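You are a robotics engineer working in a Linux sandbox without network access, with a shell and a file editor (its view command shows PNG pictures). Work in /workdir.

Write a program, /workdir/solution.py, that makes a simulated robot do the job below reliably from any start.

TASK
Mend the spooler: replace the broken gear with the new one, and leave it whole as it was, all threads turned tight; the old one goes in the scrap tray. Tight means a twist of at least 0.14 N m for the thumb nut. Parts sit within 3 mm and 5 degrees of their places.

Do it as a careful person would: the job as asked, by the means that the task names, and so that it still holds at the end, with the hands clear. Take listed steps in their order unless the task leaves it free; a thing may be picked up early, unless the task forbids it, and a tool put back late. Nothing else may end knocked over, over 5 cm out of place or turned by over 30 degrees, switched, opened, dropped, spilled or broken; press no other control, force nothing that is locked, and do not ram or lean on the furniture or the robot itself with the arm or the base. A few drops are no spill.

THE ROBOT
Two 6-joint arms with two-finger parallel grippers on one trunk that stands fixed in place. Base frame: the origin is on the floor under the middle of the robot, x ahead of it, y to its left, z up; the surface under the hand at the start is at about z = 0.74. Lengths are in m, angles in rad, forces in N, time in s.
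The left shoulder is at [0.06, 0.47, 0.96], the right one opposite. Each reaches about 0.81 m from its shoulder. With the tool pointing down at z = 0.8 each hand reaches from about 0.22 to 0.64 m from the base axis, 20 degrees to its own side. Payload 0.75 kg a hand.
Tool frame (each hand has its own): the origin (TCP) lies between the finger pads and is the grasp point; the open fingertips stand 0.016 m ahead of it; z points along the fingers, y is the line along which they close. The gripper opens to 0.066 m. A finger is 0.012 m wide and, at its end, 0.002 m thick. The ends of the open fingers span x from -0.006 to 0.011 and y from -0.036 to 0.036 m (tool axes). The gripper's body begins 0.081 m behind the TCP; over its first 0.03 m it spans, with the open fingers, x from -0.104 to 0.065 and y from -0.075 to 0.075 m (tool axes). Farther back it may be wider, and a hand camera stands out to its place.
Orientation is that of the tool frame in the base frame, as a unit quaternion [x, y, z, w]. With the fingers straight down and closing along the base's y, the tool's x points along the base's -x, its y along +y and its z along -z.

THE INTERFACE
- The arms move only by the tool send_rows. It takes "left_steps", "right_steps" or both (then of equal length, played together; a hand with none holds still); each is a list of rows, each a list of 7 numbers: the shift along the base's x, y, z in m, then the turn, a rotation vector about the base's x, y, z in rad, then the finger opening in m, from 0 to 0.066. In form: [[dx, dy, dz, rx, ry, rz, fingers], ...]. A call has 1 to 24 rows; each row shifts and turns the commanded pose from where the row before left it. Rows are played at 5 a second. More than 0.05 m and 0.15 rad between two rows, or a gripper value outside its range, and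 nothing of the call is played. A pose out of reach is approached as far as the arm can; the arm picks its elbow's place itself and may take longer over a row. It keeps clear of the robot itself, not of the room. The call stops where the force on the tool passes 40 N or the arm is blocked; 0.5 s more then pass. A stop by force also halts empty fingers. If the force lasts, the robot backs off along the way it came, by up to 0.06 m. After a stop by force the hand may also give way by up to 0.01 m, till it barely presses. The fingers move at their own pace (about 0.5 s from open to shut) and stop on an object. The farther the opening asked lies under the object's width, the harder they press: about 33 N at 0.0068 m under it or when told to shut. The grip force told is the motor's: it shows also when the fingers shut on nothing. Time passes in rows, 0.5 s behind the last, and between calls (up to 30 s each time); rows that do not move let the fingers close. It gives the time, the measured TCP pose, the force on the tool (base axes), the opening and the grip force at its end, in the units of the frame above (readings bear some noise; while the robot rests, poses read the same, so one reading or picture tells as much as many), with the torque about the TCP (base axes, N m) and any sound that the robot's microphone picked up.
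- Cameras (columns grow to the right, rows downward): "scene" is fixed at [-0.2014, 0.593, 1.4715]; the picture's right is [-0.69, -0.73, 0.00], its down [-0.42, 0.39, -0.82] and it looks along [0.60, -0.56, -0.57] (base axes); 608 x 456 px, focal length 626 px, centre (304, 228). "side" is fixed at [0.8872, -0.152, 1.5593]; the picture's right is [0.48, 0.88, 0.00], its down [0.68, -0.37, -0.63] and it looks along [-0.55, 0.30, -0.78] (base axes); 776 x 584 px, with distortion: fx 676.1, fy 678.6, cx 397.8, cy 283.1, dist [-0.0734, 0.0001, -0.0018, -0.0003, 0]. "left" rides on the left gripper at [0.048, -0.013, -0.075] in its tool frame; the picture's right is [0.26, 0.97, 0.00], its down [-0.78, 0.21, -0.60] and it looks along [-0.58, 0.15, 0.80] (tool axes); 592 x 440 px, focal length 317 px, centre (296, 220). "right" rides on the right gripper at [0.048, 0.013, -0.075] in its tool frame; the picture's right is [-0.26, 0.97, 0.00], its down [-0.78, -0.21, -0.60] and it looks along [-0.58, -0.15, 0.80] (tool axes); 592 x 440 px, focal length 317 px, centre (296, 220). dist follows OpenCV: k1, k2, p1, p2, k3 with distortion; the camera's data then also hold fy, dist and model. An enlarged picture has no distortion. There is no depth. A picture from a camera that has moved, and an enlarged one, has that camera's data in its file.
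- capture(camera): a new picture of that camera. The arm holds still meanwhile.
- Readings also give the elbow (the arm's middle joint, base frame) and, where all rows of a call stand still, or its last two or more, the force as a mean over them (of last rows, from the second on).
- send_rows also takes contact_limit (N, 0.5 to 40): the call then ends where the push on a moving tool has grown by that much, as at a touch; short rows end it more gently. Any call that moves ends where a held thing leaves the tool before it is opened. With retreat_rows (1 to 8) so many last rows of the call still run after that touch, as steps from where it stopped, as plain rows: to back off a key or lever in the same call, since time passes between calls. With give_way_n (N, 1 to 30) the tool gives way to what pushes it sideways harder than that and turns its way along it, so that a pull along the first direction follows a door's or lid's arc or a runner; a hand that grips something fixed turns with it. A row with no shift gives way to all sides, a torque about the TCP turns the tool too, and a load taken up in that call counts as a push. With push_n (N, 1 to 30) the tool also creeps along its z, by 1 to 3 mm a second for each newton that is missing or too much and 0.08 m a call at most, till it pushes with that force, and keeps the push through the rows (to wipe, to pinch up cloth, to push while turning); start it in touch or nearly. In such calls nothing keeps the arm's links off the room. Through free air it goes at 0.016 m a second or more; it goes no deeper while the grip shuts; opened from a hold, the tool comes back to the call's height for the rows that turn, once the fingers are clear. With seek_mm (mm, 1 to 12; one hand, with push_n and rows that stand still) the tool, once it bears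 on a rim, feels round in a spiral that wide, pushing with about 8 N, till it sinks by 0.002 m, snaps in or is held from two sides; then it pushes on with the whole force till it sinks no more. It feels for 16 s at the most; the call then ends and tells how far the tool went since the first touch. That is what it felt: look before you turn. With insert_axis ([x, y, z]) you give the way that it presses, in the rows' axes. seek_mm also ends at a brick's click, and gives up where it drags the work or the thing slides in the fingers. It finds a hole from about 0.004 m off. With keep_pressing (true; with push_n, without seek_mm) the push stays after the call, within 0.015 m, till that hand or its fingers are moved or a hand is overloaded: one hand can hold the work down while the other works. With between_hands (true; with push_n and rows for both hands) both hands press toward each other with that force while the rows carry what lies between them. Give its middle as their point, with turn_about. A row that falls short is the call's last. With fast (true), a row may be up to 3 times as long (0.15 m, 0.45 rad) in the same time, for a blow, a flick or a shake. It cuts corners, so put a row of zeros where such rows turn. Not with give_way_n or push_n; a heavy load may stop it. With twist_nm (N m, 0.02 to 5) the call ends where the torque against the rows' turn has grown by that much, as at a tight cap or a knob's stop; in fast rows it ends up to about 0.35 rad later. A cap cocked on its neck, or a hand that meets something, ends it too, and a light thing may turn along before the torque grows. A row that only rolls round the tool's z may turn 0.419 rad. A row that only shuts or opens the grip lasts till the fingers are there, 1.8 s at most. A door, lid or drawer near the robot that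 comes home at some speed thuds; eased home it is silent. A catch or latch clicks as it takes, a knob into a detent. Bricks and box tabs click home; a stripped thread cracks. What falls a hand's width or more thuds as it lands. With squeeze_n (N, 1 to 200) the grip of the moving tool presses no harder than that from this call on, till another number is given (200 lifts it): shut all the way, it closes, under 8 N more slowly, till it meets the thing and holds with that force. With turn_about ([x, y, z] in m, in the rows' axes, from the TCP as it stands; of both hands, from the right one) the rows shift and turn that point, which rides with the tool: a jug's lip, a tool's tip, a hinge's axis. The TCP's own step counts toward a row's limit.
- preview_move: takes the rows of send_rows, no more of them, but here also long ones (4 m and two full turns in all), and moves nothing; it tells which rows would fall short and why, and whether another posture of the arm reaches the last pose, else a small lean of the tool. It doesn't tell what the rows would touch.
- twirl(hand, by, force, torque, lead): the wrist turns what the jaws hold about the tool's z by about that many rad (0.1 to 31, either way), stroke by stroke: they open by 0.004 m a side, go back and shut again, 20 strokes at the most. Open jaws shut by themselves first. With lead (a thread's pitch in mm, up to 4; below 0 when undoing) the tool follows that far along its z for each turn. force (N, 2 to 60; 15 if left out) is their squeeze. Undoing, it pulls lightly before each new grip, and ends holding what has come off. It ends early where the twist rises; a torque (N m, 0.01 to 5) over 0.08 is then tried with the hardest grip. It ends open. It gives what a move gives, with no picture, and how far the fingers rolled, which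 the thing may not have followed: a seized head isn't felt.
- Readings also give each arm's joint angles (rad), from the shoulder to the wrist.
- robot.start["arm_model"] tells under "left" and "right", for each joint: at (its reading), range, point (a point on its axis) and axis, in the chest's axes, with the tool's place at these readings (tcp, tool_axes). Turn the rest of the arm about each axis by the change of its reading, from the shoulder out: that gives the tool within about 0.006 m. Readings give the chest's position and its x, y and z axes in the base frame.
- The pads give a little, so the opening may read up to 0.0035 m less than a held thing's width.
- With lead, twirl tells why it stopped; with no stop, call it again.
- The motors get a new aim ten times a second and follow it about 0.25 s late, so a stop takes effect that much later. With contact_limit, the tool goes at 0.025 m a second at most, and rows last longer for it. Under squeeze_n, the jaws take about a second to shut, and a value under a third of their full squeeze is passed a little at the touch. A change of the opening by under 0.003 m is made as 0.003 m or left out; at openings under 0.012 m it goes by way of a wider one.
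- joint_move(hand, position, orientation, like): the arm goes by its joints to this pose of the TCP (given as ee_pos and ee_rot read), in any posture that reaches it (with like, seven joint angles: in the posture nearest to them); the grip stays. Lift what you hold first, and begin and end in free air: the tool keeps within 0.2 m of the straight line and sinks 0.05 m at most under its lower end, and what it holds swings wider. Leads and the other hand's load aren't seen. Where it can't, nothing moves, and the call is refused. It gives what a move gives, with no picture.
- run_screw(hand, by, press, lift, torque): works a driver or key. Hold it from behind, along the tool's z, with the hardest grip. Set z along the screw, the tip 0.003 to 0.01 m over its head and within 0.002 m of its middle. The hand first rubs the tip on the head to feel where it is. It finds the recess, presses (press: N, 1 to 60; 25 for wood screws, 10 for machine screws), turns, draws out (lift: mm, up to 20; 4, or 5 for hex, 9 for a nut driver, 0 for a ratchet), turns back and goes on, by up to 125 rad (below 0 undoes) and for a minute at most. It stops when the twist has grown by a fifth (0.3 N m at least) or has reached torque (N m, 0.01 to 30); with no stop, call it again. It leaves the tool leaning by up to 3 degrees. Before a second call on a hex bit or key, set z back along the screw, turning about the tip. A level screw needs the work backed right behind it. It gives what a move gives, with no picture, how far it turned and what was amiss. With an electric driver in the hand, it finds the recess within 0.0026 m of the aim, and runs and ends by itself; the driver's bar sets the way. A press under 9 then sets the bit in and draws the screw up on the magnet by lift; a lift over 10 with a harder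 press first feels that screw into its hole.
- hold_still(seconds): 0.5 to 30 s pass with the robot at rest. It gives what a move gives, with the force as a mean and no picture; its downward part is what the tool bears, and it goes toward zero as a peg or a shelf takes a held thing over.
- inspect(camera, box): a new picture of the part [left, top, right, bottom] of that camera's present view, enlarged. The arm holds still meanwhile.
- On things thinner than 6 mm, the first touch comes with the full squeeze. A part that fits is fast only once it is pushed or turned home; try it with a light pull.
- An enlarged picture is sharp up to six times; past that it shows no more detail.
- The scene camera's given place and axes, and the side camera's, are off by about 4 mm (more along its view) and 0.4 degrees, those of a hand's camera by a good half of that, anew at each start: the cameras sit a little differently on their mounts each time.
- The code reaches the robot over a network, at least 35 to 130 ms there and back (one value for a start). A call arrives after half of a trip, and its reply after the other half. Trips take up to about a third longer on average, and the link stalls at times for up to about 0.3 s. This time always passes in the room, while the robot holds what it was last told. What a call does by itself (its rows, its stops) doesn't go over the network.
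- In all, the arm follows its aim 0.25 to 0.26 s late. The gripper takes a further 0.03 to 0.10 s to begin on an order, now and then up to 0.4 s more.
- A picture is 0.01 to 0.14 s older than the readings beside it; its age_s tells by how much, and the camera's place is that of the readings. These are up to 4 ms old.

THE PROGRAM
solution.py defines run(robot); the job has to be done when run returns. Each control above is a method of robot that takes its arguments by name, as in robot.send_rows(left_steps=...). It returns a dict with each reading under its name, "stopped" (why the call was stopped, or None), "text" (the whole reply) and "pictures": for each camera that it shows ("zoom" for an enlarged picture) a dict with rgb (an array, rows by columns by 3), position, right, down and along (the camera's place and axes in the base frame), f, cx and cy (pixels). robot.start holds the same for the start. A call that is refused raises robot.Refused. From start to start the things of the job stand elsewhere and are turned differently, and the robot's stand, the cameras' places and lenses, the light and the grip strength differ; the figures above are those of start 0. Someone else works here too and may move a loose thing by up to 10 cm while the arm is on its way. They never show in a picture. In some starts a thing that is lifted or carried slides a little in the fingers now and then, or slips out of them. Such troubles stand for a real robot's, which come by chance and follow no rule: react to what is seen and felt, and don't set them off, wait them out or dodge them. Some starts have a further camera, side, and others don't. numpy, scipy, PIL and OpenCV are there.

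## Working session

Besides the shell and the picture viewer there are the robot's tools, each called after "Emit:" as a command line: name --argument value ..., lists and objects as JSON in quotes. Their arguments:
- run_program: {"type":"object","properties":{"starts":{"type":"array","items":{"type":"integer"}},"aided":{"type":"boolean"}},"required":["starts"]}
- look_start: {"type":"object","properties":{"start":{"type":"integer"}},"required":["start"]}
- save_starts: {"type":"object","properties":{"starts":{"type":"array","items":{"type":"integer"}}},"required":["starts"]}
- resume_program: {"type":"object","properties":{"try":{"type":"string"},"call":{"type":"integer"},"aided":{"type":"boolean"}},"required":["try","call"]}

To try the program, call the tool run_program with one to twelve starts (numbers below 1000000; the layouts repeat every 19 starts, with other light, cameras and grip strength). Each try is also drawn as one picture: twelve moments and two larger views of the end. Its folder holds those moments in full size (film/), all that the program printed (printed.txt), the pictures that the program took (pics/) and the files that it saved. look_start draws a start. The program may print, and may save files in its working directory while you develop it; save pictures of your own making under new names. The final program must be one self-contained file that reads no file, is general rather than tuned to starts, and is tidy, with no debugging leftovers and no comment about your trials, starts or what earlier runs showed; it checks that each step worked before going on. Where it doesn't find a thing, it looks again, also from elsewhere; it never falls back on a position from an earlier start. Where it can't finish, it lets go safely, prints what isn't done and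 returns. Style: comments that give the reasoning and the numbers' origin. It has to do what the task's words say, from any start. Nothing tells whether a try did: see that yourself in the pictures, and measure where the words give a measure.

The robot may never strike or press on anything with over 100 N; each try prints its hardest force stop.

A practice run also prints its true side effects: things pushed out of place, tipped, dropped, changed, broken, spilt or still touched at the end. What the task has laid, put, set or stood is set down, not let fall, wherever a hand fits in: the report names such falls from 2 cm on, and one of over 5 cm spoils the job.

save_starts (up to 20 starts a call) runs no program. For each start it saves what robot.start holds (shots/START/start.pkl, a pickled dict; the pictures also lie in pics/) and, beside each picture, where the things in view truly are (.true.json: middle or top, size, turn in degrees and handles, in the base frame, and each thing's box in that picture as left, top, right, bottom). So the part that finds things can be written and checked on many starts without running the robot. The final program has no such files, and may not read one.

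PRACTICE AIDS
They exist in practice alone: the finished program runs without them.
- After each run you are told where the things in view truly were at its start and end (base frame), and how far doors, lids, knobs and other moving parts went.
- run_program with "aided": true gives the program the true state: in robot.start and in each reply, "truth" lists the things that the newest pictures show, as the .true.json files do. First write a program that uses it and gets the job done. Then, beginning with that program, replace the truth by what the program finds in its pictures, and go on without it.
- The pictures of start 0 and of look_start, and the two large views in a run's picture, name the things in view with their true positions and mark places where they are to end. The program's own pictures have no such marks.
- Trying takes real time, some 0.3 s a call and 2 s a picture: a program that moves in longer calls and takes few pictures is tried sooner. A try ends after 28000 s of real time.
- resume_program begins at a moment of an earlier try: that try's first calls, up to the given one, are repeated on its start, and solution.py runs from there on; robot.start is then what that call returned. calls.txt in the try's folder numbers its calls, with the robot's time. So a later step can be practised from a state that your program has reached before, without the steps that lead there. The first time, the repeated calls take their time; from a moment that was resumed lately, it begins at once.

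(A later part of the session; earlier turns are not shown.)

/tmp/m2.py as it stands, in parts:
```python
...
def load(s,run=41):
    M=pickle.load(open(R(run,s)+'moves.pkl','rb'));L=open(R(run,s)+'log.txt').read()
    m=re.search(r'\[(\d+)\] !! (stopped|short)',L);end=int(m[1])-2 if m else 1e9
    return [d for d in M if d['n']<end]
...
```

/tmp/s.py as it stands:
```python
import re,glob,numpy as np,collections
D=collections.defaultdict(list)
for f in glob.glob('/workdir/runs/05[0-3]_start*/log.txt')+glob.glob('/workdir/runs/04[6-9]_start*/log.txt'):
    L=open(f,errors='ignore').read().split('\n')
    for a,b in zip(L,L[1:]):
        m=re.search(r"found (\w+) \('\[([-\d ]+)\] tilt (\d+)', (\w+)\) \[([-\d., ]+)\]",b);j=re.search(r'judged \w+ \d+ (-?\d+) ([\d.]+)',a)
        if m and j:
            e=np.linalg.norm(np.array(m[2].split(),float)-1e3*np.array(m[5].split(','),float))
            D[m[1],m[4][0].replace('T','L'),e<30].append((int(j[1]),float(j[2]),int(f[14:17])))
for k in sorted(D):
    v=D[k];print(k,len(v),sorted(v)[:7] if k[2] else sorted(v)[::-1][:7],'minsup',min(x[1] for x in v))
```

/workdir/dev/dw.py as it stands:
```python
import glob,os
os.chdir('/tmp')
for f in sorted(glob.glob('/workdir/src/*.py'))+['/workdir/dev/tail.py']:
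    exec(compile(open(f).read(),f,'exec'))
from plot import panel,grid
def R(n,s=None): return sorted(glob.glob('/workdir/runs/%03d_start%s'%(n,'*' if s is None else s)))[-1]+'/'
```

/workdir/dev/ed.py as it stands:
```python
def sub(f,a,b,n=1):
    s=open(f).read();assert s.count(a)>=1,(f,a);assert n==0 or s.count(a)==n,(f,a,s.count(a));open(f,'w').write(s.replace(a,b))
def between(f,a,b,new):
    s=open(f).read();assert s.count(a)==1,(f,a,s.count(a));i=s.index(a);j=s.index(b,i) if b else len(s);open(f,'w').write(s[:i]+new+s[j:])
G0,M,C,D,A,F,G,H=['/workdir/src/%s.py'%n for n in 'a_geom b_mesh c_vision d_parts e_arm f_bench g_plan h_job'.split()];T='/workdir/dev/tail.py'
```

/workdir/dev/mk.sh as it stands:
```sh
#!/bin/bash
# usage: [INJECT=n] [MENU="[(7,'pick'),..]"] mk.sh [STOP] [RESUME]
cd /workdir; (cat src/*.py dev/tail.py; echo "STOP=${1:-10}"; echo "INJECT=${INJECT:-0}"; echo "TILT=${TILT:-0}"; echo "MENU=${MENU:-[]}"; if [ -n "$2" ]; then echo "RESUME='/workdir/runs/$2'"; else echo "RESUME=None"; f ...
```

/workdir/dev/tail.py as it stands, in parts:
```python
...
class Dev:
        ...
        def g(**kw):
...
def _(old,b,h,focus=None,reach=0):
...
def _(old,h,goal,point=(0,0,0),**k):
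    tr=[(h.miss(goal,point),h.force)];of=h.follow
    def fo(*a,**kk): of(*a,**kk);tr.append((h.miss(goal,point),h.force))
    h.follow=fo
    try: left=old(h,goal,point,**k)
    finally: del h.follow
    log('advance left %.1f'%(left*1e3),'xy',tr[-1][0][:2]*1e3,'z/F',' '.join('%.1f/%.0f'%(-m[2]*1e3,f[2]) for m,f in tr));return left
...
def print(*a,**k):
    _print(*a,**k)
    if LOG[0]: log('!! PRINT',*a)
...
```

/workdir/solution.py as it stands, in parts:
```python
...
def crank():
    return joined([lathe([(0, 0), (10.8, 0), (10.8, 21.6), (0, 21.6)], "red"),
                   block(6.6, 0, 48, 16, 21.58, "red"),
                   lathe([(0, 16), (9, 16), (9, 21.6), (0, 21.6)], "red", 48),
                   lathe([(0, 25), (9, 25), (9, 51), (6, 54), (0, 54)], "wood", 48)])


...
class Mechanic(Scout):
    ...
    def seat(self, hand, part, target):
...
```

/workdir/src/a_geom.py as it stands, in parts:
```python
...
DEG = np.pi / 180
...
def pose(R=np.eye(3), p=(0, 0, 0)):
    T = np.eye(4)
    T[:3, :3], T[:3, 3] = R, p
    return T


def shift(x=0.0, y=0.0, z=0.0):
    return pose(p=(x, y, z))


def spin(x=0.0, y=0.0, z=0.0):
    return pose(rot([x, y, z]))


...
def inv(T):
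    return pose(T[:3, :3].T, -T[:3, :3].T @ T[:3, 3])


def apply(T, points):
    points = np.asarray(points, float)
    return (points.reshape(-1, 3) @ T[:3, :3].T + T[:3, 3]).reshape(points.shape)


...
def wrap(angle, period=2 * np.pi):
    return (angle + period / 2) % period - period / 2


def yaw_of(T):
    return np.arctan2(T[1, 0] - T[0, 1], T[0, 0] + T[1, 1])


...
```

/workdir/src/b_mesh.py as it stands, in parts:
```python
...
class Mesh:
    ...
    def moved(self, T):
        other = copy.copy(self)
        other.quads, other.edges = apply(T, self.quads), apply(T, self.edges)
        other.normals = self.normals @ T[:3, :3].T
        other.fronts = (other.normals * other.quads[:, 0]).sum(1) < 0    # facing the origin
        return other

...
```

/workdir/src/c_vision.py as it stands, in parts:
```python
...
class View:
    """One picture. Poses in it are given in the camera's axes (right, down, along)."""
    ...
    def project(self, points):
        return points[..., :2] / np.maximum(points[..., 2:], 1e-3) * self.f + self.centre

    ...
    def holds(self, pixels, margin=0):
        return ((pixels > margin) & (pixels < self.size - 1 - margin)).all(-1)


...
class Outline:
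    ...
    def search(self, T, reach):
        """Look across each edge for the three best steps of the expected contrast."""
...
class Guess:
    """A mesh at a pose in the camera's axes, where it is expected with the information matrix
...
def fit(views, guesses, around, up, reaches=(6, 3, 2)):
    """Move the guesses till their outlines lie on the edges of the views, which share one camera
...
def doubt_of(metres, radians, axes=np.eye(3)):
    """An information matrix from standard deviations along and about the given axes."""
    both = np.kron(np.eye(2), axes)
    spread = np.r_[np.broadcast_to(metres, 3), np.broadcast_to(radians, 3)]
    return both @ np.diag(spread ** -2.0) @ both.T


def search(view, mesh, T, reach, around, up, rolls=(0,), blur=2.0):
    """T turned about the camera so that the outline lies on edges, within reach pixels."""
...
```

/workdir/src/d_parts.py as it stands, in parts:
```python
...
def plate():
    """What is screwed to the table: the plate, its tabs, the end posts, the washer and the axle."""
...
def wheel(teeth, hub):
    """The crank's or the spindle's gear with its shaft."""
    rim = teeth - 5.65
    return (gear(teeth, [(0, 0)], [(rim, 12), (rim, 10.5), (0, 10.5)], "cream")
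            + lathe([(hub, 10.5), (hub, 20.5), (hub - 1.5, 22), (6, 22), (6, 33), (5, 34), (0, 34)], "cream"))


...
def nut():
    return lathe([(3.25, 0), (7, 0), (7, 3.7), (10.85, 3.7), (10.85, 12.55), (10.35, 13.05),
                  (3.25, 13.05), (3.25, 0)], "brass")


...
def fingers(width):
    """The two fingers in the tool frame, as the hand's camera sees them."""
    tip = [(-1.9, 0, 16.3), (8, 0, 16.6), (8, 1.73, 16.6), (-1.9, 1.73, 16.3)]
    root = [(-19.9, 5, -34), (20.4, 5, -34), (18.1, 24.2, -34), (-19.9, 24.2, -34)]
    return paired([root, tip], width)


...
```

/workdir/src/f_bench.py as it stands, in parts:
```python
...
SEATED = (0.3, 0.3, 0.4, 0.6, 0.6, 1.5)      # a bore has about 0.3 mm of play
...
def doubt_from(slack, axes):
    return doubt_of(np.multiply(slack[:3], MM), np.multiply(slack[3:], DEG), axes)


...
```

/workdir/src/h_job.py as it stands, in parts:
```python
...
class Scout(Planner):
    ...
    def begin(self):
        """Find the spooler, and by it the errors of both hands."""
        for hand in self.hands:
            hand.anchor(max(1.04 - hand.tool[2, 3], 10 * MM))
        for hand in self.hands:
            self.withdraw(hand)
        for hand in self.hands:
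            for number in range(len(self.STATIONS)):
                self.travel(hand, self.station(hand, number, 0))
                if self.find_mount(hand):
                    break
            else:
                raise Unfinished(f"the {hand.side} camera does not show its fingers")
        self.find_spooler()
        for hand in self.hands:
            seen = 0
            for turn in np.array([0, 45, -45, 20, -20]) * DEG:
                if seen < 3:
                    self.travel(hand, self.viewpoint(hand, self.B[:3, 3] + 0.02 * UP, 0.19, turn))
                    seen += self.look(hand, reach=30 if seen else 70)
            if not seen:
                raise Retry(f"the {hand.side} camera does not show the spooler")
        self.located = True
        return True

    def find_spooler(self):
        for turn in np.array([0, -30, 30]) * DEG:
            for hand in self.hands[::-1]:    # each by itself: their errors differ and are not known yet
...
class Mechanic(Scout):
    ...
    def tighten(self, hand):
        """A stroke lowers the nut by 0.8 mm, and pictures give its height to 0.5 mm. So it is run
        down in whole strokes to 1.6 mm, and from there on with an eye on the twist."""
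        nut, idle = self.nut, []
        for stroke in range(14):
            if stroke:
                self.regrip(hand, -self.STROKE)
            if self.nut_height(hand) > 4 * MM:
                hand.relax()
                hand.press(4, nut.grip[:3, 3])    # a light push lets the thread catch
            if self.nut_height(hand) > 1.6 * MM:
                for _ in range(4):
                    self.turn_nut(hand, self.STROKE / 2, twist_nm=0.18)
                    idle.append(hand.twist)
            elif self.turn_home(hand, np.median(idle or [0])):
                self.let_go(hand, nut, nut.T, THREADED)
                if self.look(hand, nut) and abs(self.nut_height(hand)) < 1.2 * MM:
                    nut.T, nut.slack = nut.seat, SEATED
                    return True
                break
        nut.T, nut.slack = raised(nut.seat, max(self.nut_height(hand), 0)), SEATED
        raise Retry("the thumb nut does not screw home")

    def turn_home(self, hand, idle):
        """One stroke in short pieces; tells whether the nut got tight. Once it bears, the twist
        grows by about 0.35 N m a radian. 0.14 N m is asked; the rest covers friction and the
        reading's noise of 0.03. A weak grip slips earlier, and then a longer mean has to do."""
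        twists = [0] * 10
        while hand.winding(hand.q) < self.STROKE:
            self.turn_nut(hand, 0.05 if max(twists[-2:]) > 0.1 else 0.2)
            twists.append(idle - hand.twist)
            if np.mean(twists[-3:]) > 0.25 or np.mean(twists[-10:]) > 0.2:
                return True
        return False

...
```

```bash
cd /workdir && cat > dev/phase.py <<'EOF'
from dw import *
import json,sys
from PIL import Image
run,start,x,y=int(sys.argv[1]),int(sys.argv[2]),float(sys.argv[3]),float(sys.argv[4])
B=shift(x,y,.74);P=plate();W=[(wheel(36,10),shift(y=.058,z=.016),36),(wheel(16,8),shift(y=-.038,z=.016),16)]
for f in sorted(glob.glob(R(run,start)+'pics/*_[lr]*.png')):
    d=json.load(open(f[:-4]+'.json'));d['rgb']=np.array(Image.open(f).convert('RGB'));v=View(d)
    T=inv(v.camera)@B;m=apply(T,[0,.058,.02])
    if m[2]>.26 or not v.holds(v.project(m),10): continue
    up=T[:3,2];ar=[fingers(.04).moved(inv(pose(np.array([[.26,.97,0],[-.78,.21,-.6],[-.58,.15,.8]]).T,[.048,-.013,-.075])))][:0]
    S=search(v,P+W[0][0].moved(W[0][1]),T,50,[],up,np.array([-4,-2,0,2,4])*DEG)
    best=None
    for a in (-3.3,0,3.3):
        G=[Guess(P,T,doubt_of(.015,4*DEG),start=S)]+[Guess(w,T@t,doubt_from((.15,.15,.15,.3,.3,8),T[:3,:3]),True,S@t@spin(z=a*DEG*36/n)) for w,t,n in W]
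        fit([v],G,[],up,(12,8,4,2,2))
        if best is None or sum(g.count for g in G)>sum(g.count for g in best): best=G
    if best[0].count>100 and best[1].count>90: print(os.path.basename(f)[:-4],' '.join('%5.1f(%d)'%(wrap(yaw_of(inv(best[0].T)@g.T),2*np.pi/n)/DEG,g.count) for g,(_,_,n) in zip(best[1:],W)),end=' | ')
EOF
cat runs/055_start58/pics/000_left.json; echo; dev/py dev/phase.py 55 58 .47 .064 > /tmp/p58.txt & dev/py dev/phase.py 55 52 .47 .064 > /tmp/p52.txt; wait; cat /tmp/p58.txt; echo; echo; cat /tmp/p52.txt
```

```text
{"position": [0.4077, 0.3558, 1.1195], "right": [-0.2548, 0.967, 0.0099], "down": [0.7852, 0.2009, 0.5857], "along": [0.5644, 0.1571, -0.8104], "f": 317.3, "cx": 296.0, "cy": 220.0, "age_s": 0.038}
028_left  -0.1(361)   1.3(34) | 034_left   0.0(255)   1.4(31) | 144_left  -0.0(433)  -0.1(138) | 149_left  -0.0(376)   0.0(86) | 169_left   1.0(302)   0.4(79) | 191_left   0.9(406)  -0.3(201) | 196_left   1.0(285)  -0.2(197) | 222_left   1.1(273)  -0.1(198) | 245_left   1.1(266)  -0.2(195) | 263_left   1.1(288)  -0.0(195) | 278_left   1.1(270)  -0.1(188) | 302_left   1.1(278)  -0.0(185) | 320_left   1.1(275)  -0.1(182) | 332_left   0.9(161)  -0.3(207) | 343_left   1.1(285)  -0.1(185) | 360_left   1.0(442)  -0.2(187) | 363_left   1.0(307)  -0.2(208) | 381_left   1.0(170)  -0.2(232) | 384_left   1.0(161)  -0.2(227) | 407_left   0.9(427)  -0.3(63) | 409_left   0.9(386)  -0.3(95) | 427_left   1.0(222)  -0.4(54) | 580_left   1.0(243)  -0.4(78) | 585_left   0.9(233)  -0.4(68) | 605_left   1.0(351)  -0.5(54) | 635_left   1.0(166)  -0.3(217) | 643_left   1.0(185)  -0.3(207) | 666_left   1.0(225)  -0.3(235) | 691_left   0.8(316)  -0.3(154) | 693_left   0.9(230)  -0.3(219) | 720_left   1.0(227)  -0.4(226) | 741_left   1.0(221)  -0.3(241) | 759_left   0.9(222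)  -0.4(198) | 781_left   0.9(216)  -0.3(216) | 800_left   0.9(233)  -0.3(254) | 845_left   0.9(235)  -0.3(217) | 880_left   1.0(386)  -0.3(125) | 907_left   1.1(324)   0.4(94) | 909_left   1.1(324)   0.9(100) | 951_left  -3.4(324)   2.7(95) | 974_left  -3.3(340)   0.3(101) | 

028_left  -0.2(300)  -2.1(35) | 036_left  -0.0(244)   3.1(24) | 049_right  -0.3(233)   0.5(34) | 086_left   0.6(190)  -0.0(0) | 090_left   0.2(163)   1.5(44) | 138_left   0.1(426)   0.0(0) | 141_left   0.0(394)   0.0(0) | 151_left  -0.1(362)   0.0(0) | 174_left  -0.0(395)  -0.3(208) | 176_left  -0.0(287)  -0.3(252) | 203_left   0.0(270)  -0.3(259) | 226_left   0.0(280)  -0.2(243) | 251_left   0.0(278)  -0.2(220) | 269_left   0.1(269)  -0.2(200) | 292_left   0.0(271)  -0.3(233) | 316_left   0.0(281)  -0.2(222) | 336_left  -0.2(183)  -0.4(236) | 344_left   0.1(274)  -0.2(204) | 358_left  -0.1(182)  -0.4(247) | 362_left  -0.0(147)  -0.4(248) | 460_left  -0.1(136)  -0.4(219) | 462_left  -0.4(102)  -0.3(230) | 474_left  -0.4(112)  -0.5(228) | 640_left  -0.1(173)  -0.4(280) | 645_left  -0.1(178)  -0.4(266) | 670_left  -0.1(232)  -0.4(247) | 691_left  -0.0(222)  -0.4(253) | 715_left  -0.1(227)  -0.4(270) | 741_left  -0.1(243)  -0.4(283) | 765_left  -0.1(221)  -0.4(264) | 785_left  -0.1(224)  -0.4(248) | 824_left  -0.1(227)  -0.4(247) | 851_left  -0.1(403)  -0.5(148) | 878_left  -0.1(388)   0.0(0) | 882_left  -0.0(367)  -0.0(0) | 906_left  -3.8(375)  -0.0(0) | 
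```

```bash
cd /workdir && ls runs/055_start58/pics | grep "^\(8[6-9]\|9\).*png" | tr '\n' ' '; echo; sed -n 876,935p runs/055_start58/calls.txt | awk '{printf "%s %s %s; ", $1,$2,$4}'; echo; echo; ls runs/055_start52/pics | grep "^\(8[3-9]\|9\).*png" | tr '\n' ' '; echo;  sed -n 825,880p runs/055_start52/calls.txt | awk '{printf "%s %s %s; ", $1,$2,$4}'
```

```text
880_left.png 881_zoom.png 884_left.png 886_left.png 903_left.png 907_left.png 909_left.png 945_left.png 951_left.png 974_left.png 977_left.png 980_left.png 992_left.png 996_left.png 
876 954.7 send_rows; 877 955.7 send_rows; 878 956.6 send_rows; 879 957.4 send_rows; 880 958.2 send_rows; 881 959.0 send_rows; 882 959.8 send_rows; 883 960.6 send_rows; 884 961.4 send_rows; 885 962.1 send_rows; 886 962.9 send_rows; 887 963.7 send_rows; 888 963.8 capture; 889 966.0 send_rows; 890 966.8 send_rows; 891 967.6 send_rows; 892 968.4 send_rows; 893 968.5 capture; 894 970.6 send_rows; 895 971.4 send_rows; 896 972.2 send_rows; 897 973.0 send_rows; 898 973.8 send_rows; 899 974.6 send_rows; 900 975.4 send_rows; 901 976.2 send_rows; 902 977.0 send_rows; 903 977.8 send_rows; 904 978.5 send_rows; 905 979.3 send_rows; 906 980.1 send_rows; 907 980.9 send_rows; 908 982.1 send_rows; 909 983.3 send_rows; 910 984.5 send_rows; 911 985.6 send_rows; 912 986.4 send_rows; 913 987.9 send_rows; 914 988.6 send_rows; 915 990.4 send_rows; 916 990.5 capture; 917 992.4 send_rows; 918 995.2 send_rows; 919 995.2 capture; 920 997.1 send_rows; 921 997.8 send_rows; 922 997.9 capture; 923 998.9 send_rows; 924 999.7 send_rows; 925 1000.5 send_rows; 926 1001.2 send_rows; 927 1002.1 send_rows; 928 1002.9 send_rows; 929 1003.7 send_rows; 930 1004.5 send_rows; 931 1005.5 send_rows; 932 1006.3 send_rows; 933 1007.9 send_rows; 934 1007.9 capture; 935 1010.1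 send_rows; 

851_left.png 852_zoom.png 855_left.png 858_left.png 874_left.png 878_left.png 882_left.png 906_left.png 910_left.png 913_left.png 923_left.png 927_left.png 930_left.png 972_left.png 
825 873.4 send_rows; 826 874.2 send_rows; 827 874.2 capture; 828 876.0 send_rows; 829 876.7 send_rows; 830 877.5 send_rows; 831 878.2 send_rows; 832 879.0 send_rows; 833 879.7 send_rows; 834 880.5 send_rows; 835 881.2 send_rows; 836 882.1 send_rows; 837 882.9 send_rows; 838 883.6 send_rows; 839 884.4 send_rows; 840 885.2 send_rows; 841 885.9 send_rows; 842 887.1 send_rows; 843 888.2 send_rows; 844 889.4 send_rows; 845 890.5 send_rows; 846 891.3 send_rows; 847 892.2 send_rows; 848 893.0 send_rows; 849 894.7 send_rows; 850 894.8 capture; 851 896.4 send_rows; 852 901.7 send_rows; 853 902.5 send_rows; 854 902.5 capture; 855 904.2 send_rows; 856 905.0 send_rows; 857 905.0 capture; 858 905.8 send_rows; 859 906.6 send_rows; 860 907.3 send_rows; 861 908.1 send_rows; 862 908.8 send_rows; 863 909.6 send_rows; 864 910.6 send_rows; 865 911.3 send_rows; 866 912.9 send_rows; 867 912.9 capture; 868 914.7 send_rows; 869 917.9 send_rows; 870 918.9 send_rows; 871 918.9 capture; 872 920.4 send_rows; 873 921.2 send_rows; 874 921.2 capture; 875 922.8 send_rows; 876 923.6 send_rows; 877 924.3 send_rows; 878 925.1 send_rows; 879 925.9 send_rows; 880 926.6 send_rows; 
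```

```bash
cd /workdir && cp solution.py old/final_v1.py && dev/mk.sh 9 054_start46/mark8.pkl && cat >> solution.py <<'EOF'
_restore=restore
def restore(robot,S):
    b=_restore(robot,S);b.crank.seat=b.crank.seat@spin(z=40*DEG);return b
EOF
```

```text
(no output)
```

Emit:
resume_program --try "054_start46" --call 714 --aided true

```text
start 46: the program crashed; ended at 768 s after 0 calls; force stops 0; side effects: none; picture: runs/056_start46/film.png
truly, at the start (base frame, m): crank gear middle [0.37, 0.122, 0.773], turned -90.0 degrees; spindle gear middle [0.37, 0.026, 0.773], turned -90.0 degrees; new gear middle [0.225, 0.051, 0.746], turned -61.0 degrees; gear cover middle [0.37, 0.082, 0.773], turned -90.0 degrees; thumb nut middle [0.37, 0.064, 0.782], turned -90.0 degrees; spooler crank middle [0.37, 0.145, 0.805], turned -90.0 degrees; winding cone middle [0.37, 0.026, 0.826], turned -90.0 degrees; broken gear middle [0.37, 0.064, 0.762], turned -82.0 degrees; scrap tray top [0.244, 0.302, 0.744], turned -66.0 degrees; scrap tray middle [0.244, 0.302, 0.755], turned -66.0 degrees; leaflet middle [0.589, 0.182, 0.873], turned -92.0 degrees
truly, at the end (base frame, m): crank gear middle [0.37, 0.122, 0.773], turned -89.0 degrees; spindle gear middle [0.37, 0.026, 0.773], turned -90.0 degrees; new gear middle [0.37, 0.064, 0.762], turned 33.0 degrees; gear cover middle [0.37, 0.082, 0.773], turned -90.0 degrees; thumb nut middle [0.37, 0.064, 0.782], turned -178.0 degrees; spooler crank middle [0.399, 0.276, 0.762], turned -47.0 degrees; winding cone middle [0.405, 0.384, 0.788], turned -89.0 degrees; broken gear middle [0.245, 0.302, 0.75], turned 3.0 degrees; scrap tray top [0.244, 0.302, 0.744], turned -66.0 degrees; leaflet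 middle [0.589, 0.182, 0.873], turned -92.0 degrees; scrap tray middle [0.244, 0.302, 0.755], turned -66.0 degrees
Traceback (most recent call last):
  File "solution.py", line 2212, in run
    rng=np.random.default_rng(int(abs(np.array(robot.start['left_joint angles'])).sum()*1e5+robot.start['pictures']['left']['rgb'].sum())%2**31)
                                                                                            ~~~~~~~~~~~~~~~~~~~~~~~^^^^^^^^
KeyError: 'left'
```

```bash
cd /workdir && sed -i "s/+robot.start\['pictures'\]\['left'\]\['rgb'\].sum())/+sum(p['rgb'].sum() for p in robot.start['pictures'].values()))/" dev/tail.py && dev/mk.sh 9 054_start46/mark8.pkl && cat >> solution.py <<'EOF'
_restore=restore
def restore(robot,S):
    b=_restore(robot,S);b.crank.seat=b.crank.seat@spin(z=40*DEG);return b
EOF
```

```text
(no output)
```

Emit:
resume_program --try "054_start46" --call 714 --aided true

```text
start 46: the program ran to its end; ended at 818 s after 50 calls; force stops 0; side effects: none; picture: runs/057_start46/film.png
truly, at the start (base frame, m): crank gear middle [0.37, 0.122, 0.773], turned -90.0 degrees; spindle gear middle [0.37, 0.026, 0.773], turned -90.0 degrees; new gear middle [0.225, 0.051, 0.746], turned -61.0 degrees; gear cover middle [0.37, 0.082, 0.773], turned -90.0 degrees; thumb nut middle [0.37, 0.064, 0.782], turned -90.0 degrees; spooler crank middle [0.37, 0.145, 0.805], turned -90.0 degrees; winding cone middle [0.37, 0.026, 0.826], turned -90.0 degrees; broken gear middle [0.37, 0.064, 0.762], turned -82.0 degrees; scrap tray top [0.244, 0.302, 0.744], turned -66.0 degrees; scrap tray middle [0.244, 0.302, 0.755], turned -66.0 degrees; leaflet middle [0.589, 0.182, 0.873], turned -92.0 degrees
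truly, at the end (base frame, m): crank gear middle [0.37, 0.122, 0.773], turned -89.0 degrees; spindle gear middle [0.37, 0.026, 0.773], turned -90.0 degrees; new gear middle [0.37, 0.064, 0.762], turned 33.0 degrees; gear cover middle [0.37, 0.082, 0.773], turned -90.0 degrees; thumb nut middle [0.37, 0.064, 0.782], turned -178.0 degrees; spooler crank middle [0.356, 0.14, 0.805], turned -50.0 degrees; winding cone middle [0.405, 0.384, 0.788], turned -89.0 degrees; broken gear middle [0.245, 0.302, 0.75], turned 3.0 degrees; scrap tray top [0.244, 0.302, 0.744], turned -66.0 degrees; scrap tray middle [0.244, 0.302, 0.755], turned -66.0 degrees
DONE
calls 764 sim 818 real 33 cpu 5
```

```bash
cd /workdir && grep -a "press\|heard\|sits\|advance\|PRINT" runs/057_start46/log.txt | cut -c1-220
```

```text
[726] advance left -0.6 xy [ 1.4 -0.4] z/F 17.9/0 14.8/1 12.9/1 9.3/0 6.2/0 3.1/0 0.7/2 -0.6/1
[753] advance left 2.5 xy [-0.3  0.5] z/F 18.7/-0 14.7/1 12.7/1 9.4/1 6.9/0 3.4/0 2.6/2 2.5/8 2.5/10
[757] !! heard: snap
[757] press F 4.4 -> 0.0/6 -0.1/9 -0.2/12 -1.3/15 snapped True
[762] sits crank True [-0.2  0.3  0.9  0.4  0.2 -0.2] [0.356, 0.14, 0.805] y-50.0 t0
[764] !! PRINT DONE
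[764] !! PRINT calls 764 sim 818 real 33 cpu 5
```

```bash
cd /workdir && for s in $(seq 40 51); do echo -n "$s: "; awk '/=== STEP 7/{f=1} /=== STEP 8/{f=0} f' runs/054_start$s/log.txt | grep -a "roll" | awk '{print $3":"$5}' | tail -13 | tr '\n' ' '; echo -n " | idle "; awk '/=== STEP 7/{f=1} /=== STEP 8/{f=0} f' runs/054_start$s/log.txt | grep -a "roll 1.30" | awk '{print $5}' | sort -n | awk '{a[NR]=$1} END{print a[int((NR+1)/2)]}'; done; grep -a -h "heard" runs/054_start*/log.txt | sed 's/.*heard: //' | sort | uniq -c
```

```text
40: 0.20:-0.05 0.20:-0.03 0.20:-0.02 0.20:-0.07 0.20:-0.09 0.20:-0.17 0.05:-0.12 0.05:-0.19 0.05:-0.19 0.05:-0.21 0.05:-0.22 0.05:-0.26 0.05:-0.28  | idle -0.02
41: 0.20:-0.01 0.20:-0.06 0.20:-0.02 0.20:0.01 0.20:0.01 0.20:-0.02 0.20:0.01 0.20:-0.06 0.20:-0.18 0.05:-0.21 0.05:-0.25 0.05:-0.31 0.05:-0.32  | idle -0.02
42: -5.40:-0.00 0.20:-0.01 0.20:-0.04 0.20:-0.03 0.20:-0.05 0.20:-0.02 0.20:-0.03 0.20:-0.05 0.20:-0.05 0.20:-0.24 0.05:-0.27 0.05:-0.30 0.05:-0.36  | idle -0.02
43: -5.39:-0.00 0.20:-0.03 0.20:-0.07 0.20:-0.04 0.20:-0.05 0.20:-0.02 0.20:-0.06 0.20:-0.09 0.20:0.01 0.20:-0.12 0.20:-0.27 0.05:-0.32 0.05:-0.33  | idle -0.03
44: -5.40:-0.01 0.20:0.00 0.20:-0.02 0.20:-0.01 0.20:-0.01 0.20:-0.01 0.20:-0.02 0.20:-0.03 0.20:-0.03 0.20:-0.11 0.20:-0.29 0.05:-0.30 0.05:-0.37  | idle -0.03
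45: 0.20:-0.05 0.20:-0.02 0.20:-0.06 0.20:-0.04 0.20:-0.02 0.20:-0.04 0.20:-0.02 0.20:-0.08 0.20:-0.11 0.20:-0.23 0.05:-0.27 0.05:-0.28 0.05:-0.32  | idle -0.03
46: 0.20:-0.04 0.20:-0.01 0.20:-0.07 0.20:-0.02 0.20:-0.03 0.20:0.03 0.20:-0.13 0.05:-0.14 0.05:-0.22 0.05:-0.22 0.05:-0.25 0.05:-0.23 0.05:-0.32  | idle -0.01
47: 0.20:-0.04 -5.40:0.01 0.20:-0.02 0.20:-0.02 0.20:-0.01 0.20:-0.04 0.20:-0.03 0.20:-0.02 0.20:-0.08 0.20:-0.08 0.20:-0.25 0.05:-0.33 0.05:-0.32  | idle -0.04
48: 0.05:-0.17 0.05:-0.12 0.05:-0.11 0.20:-0.08 0.20:-0.14 0.05:-0.13 0.05:-0.16 0.05:-0.12 0.05:-0.15 0.05:-0.16 0.05:-0.28 0.05:-0.34 0.05:-0.37  | idle -0.03
49: 0.20:0.00 0.20:-0.08 0.20:-0.02 0.20:-0.08 0.20:-0.12 0.20:-0.16 0.05:-0.20 0.05:-0.20 0.05:-0.23 0.05:-0.22 0.05:-0.32 0.05:-0.31 0.05:-0.39  | idle -0.04
50: 0.20:-0.04 0.20:-0.05 0.20:-0.07 0.20:-0.02 0.20:-0.08 0.20:-0.13 0.05:-0.18 0.05:-0.16 0.05:-0.19 0.05:-0.25 0.05:-0.22 0.05:-0.28 0.05:-0.33  | idle -0.02
51: 0.20:-0.03 0.20:-0.06 0.20:-0.01 0.20:-0.04 0.20:-0.03 0.20:-0.05 0.20:-0.06 0.20:-0.12 0.20:-0.25 0.05:-0.24 0.05:-0.27 0.05:-0.31 0.05:-0.36  | idle -0.04
     26 pop
     26 snap
```

```bash
cd /workdir && for f in runs/*/log.txt; do awk -v f=$f '/=== STEP/{s=$4} /TRUTH moved/{n=$5" "$6; print substr(f,6,11), "S"s, $0}' $f; done 2>/dev/null | grep -a "scrap tray\|broken gear" | cut -c1-150 | tail -40; echo; grep -a -h "TRUTH moved" runs/*/log.txt | sed 's/.*TRUTH moved //; s/ \[.*//' | sort | uniq -c
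```

```text
052_start3/ S4 [454] !! TRUTH moved broken gear [0.356, 0.037, 0.746] -> [0.392, -0.036, 0.746] yaw -85.0 tilt 0

      5     elif o and 'centre' in t and norm(np.subtract(o['centre'],t['centre']))>0.008 and (t['name']!=s.carried or t['tilt']>25): log('!! TRUTH moved',t['name'],o['centre'],'->',t['centre'],'yaw',t['yaw'],'tilt',t['tilt'])
      1 broken gear
      6 gear cover
      4 new gear
      1 spooler crank
     11 thumb nut
      5 winding cone
```

```bash
cd /workdir && cat > /tmp/e3.py <<'EOF'
from ed import *
sub(H,'''            elif self.turn_home(hand, np.median(idle or [0])):
''','''            elif twist := self.turn_home(hand, np.median(idle or [0])):
''',1)
sub(H,'''                    nut.T, nut.slack = nut.seat, SEATED
                    return True
''','''                    nut.T, nut.slack = nut.seat, SEATED
                    print(f"The thumb nut is tight: it took a twist of {twist:.2f} N m.")
                    return True
''',1)
sub(H,'''        """One stroke in short pieces; tells whether the nut got tight. Once it bears, the twist
        grows by about 0.35 N m a radian. 0.14 N m is asked; the rest covers friction and the
        reading's noise of 0.03. A weak grip slips earlier, and then a longer mean has to do."""''',
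'''        """One stroke in short pieces; gives the twist if the nut got tight, else None. Once it bears,
        the twist grows by about 0.35 N m a radian. 0.14 N m is asked; the rest covers friction and the
        reading's noise of 0.03. A weak grip slips earlier, and then a longer mean has to do."""''',1)
sub(H,'''                return True
        return False

    # -------- the whole''','''                return np.mean(twists[-3:])
        return None

    # -------- the whole''',1)
EOF
dev/py /tmp/e3.py && dev/mk.sh && cat > dev/endcheck.py <<'EOF'
EOF
rm dev/endcheck.py
```

```text
(no output)
```

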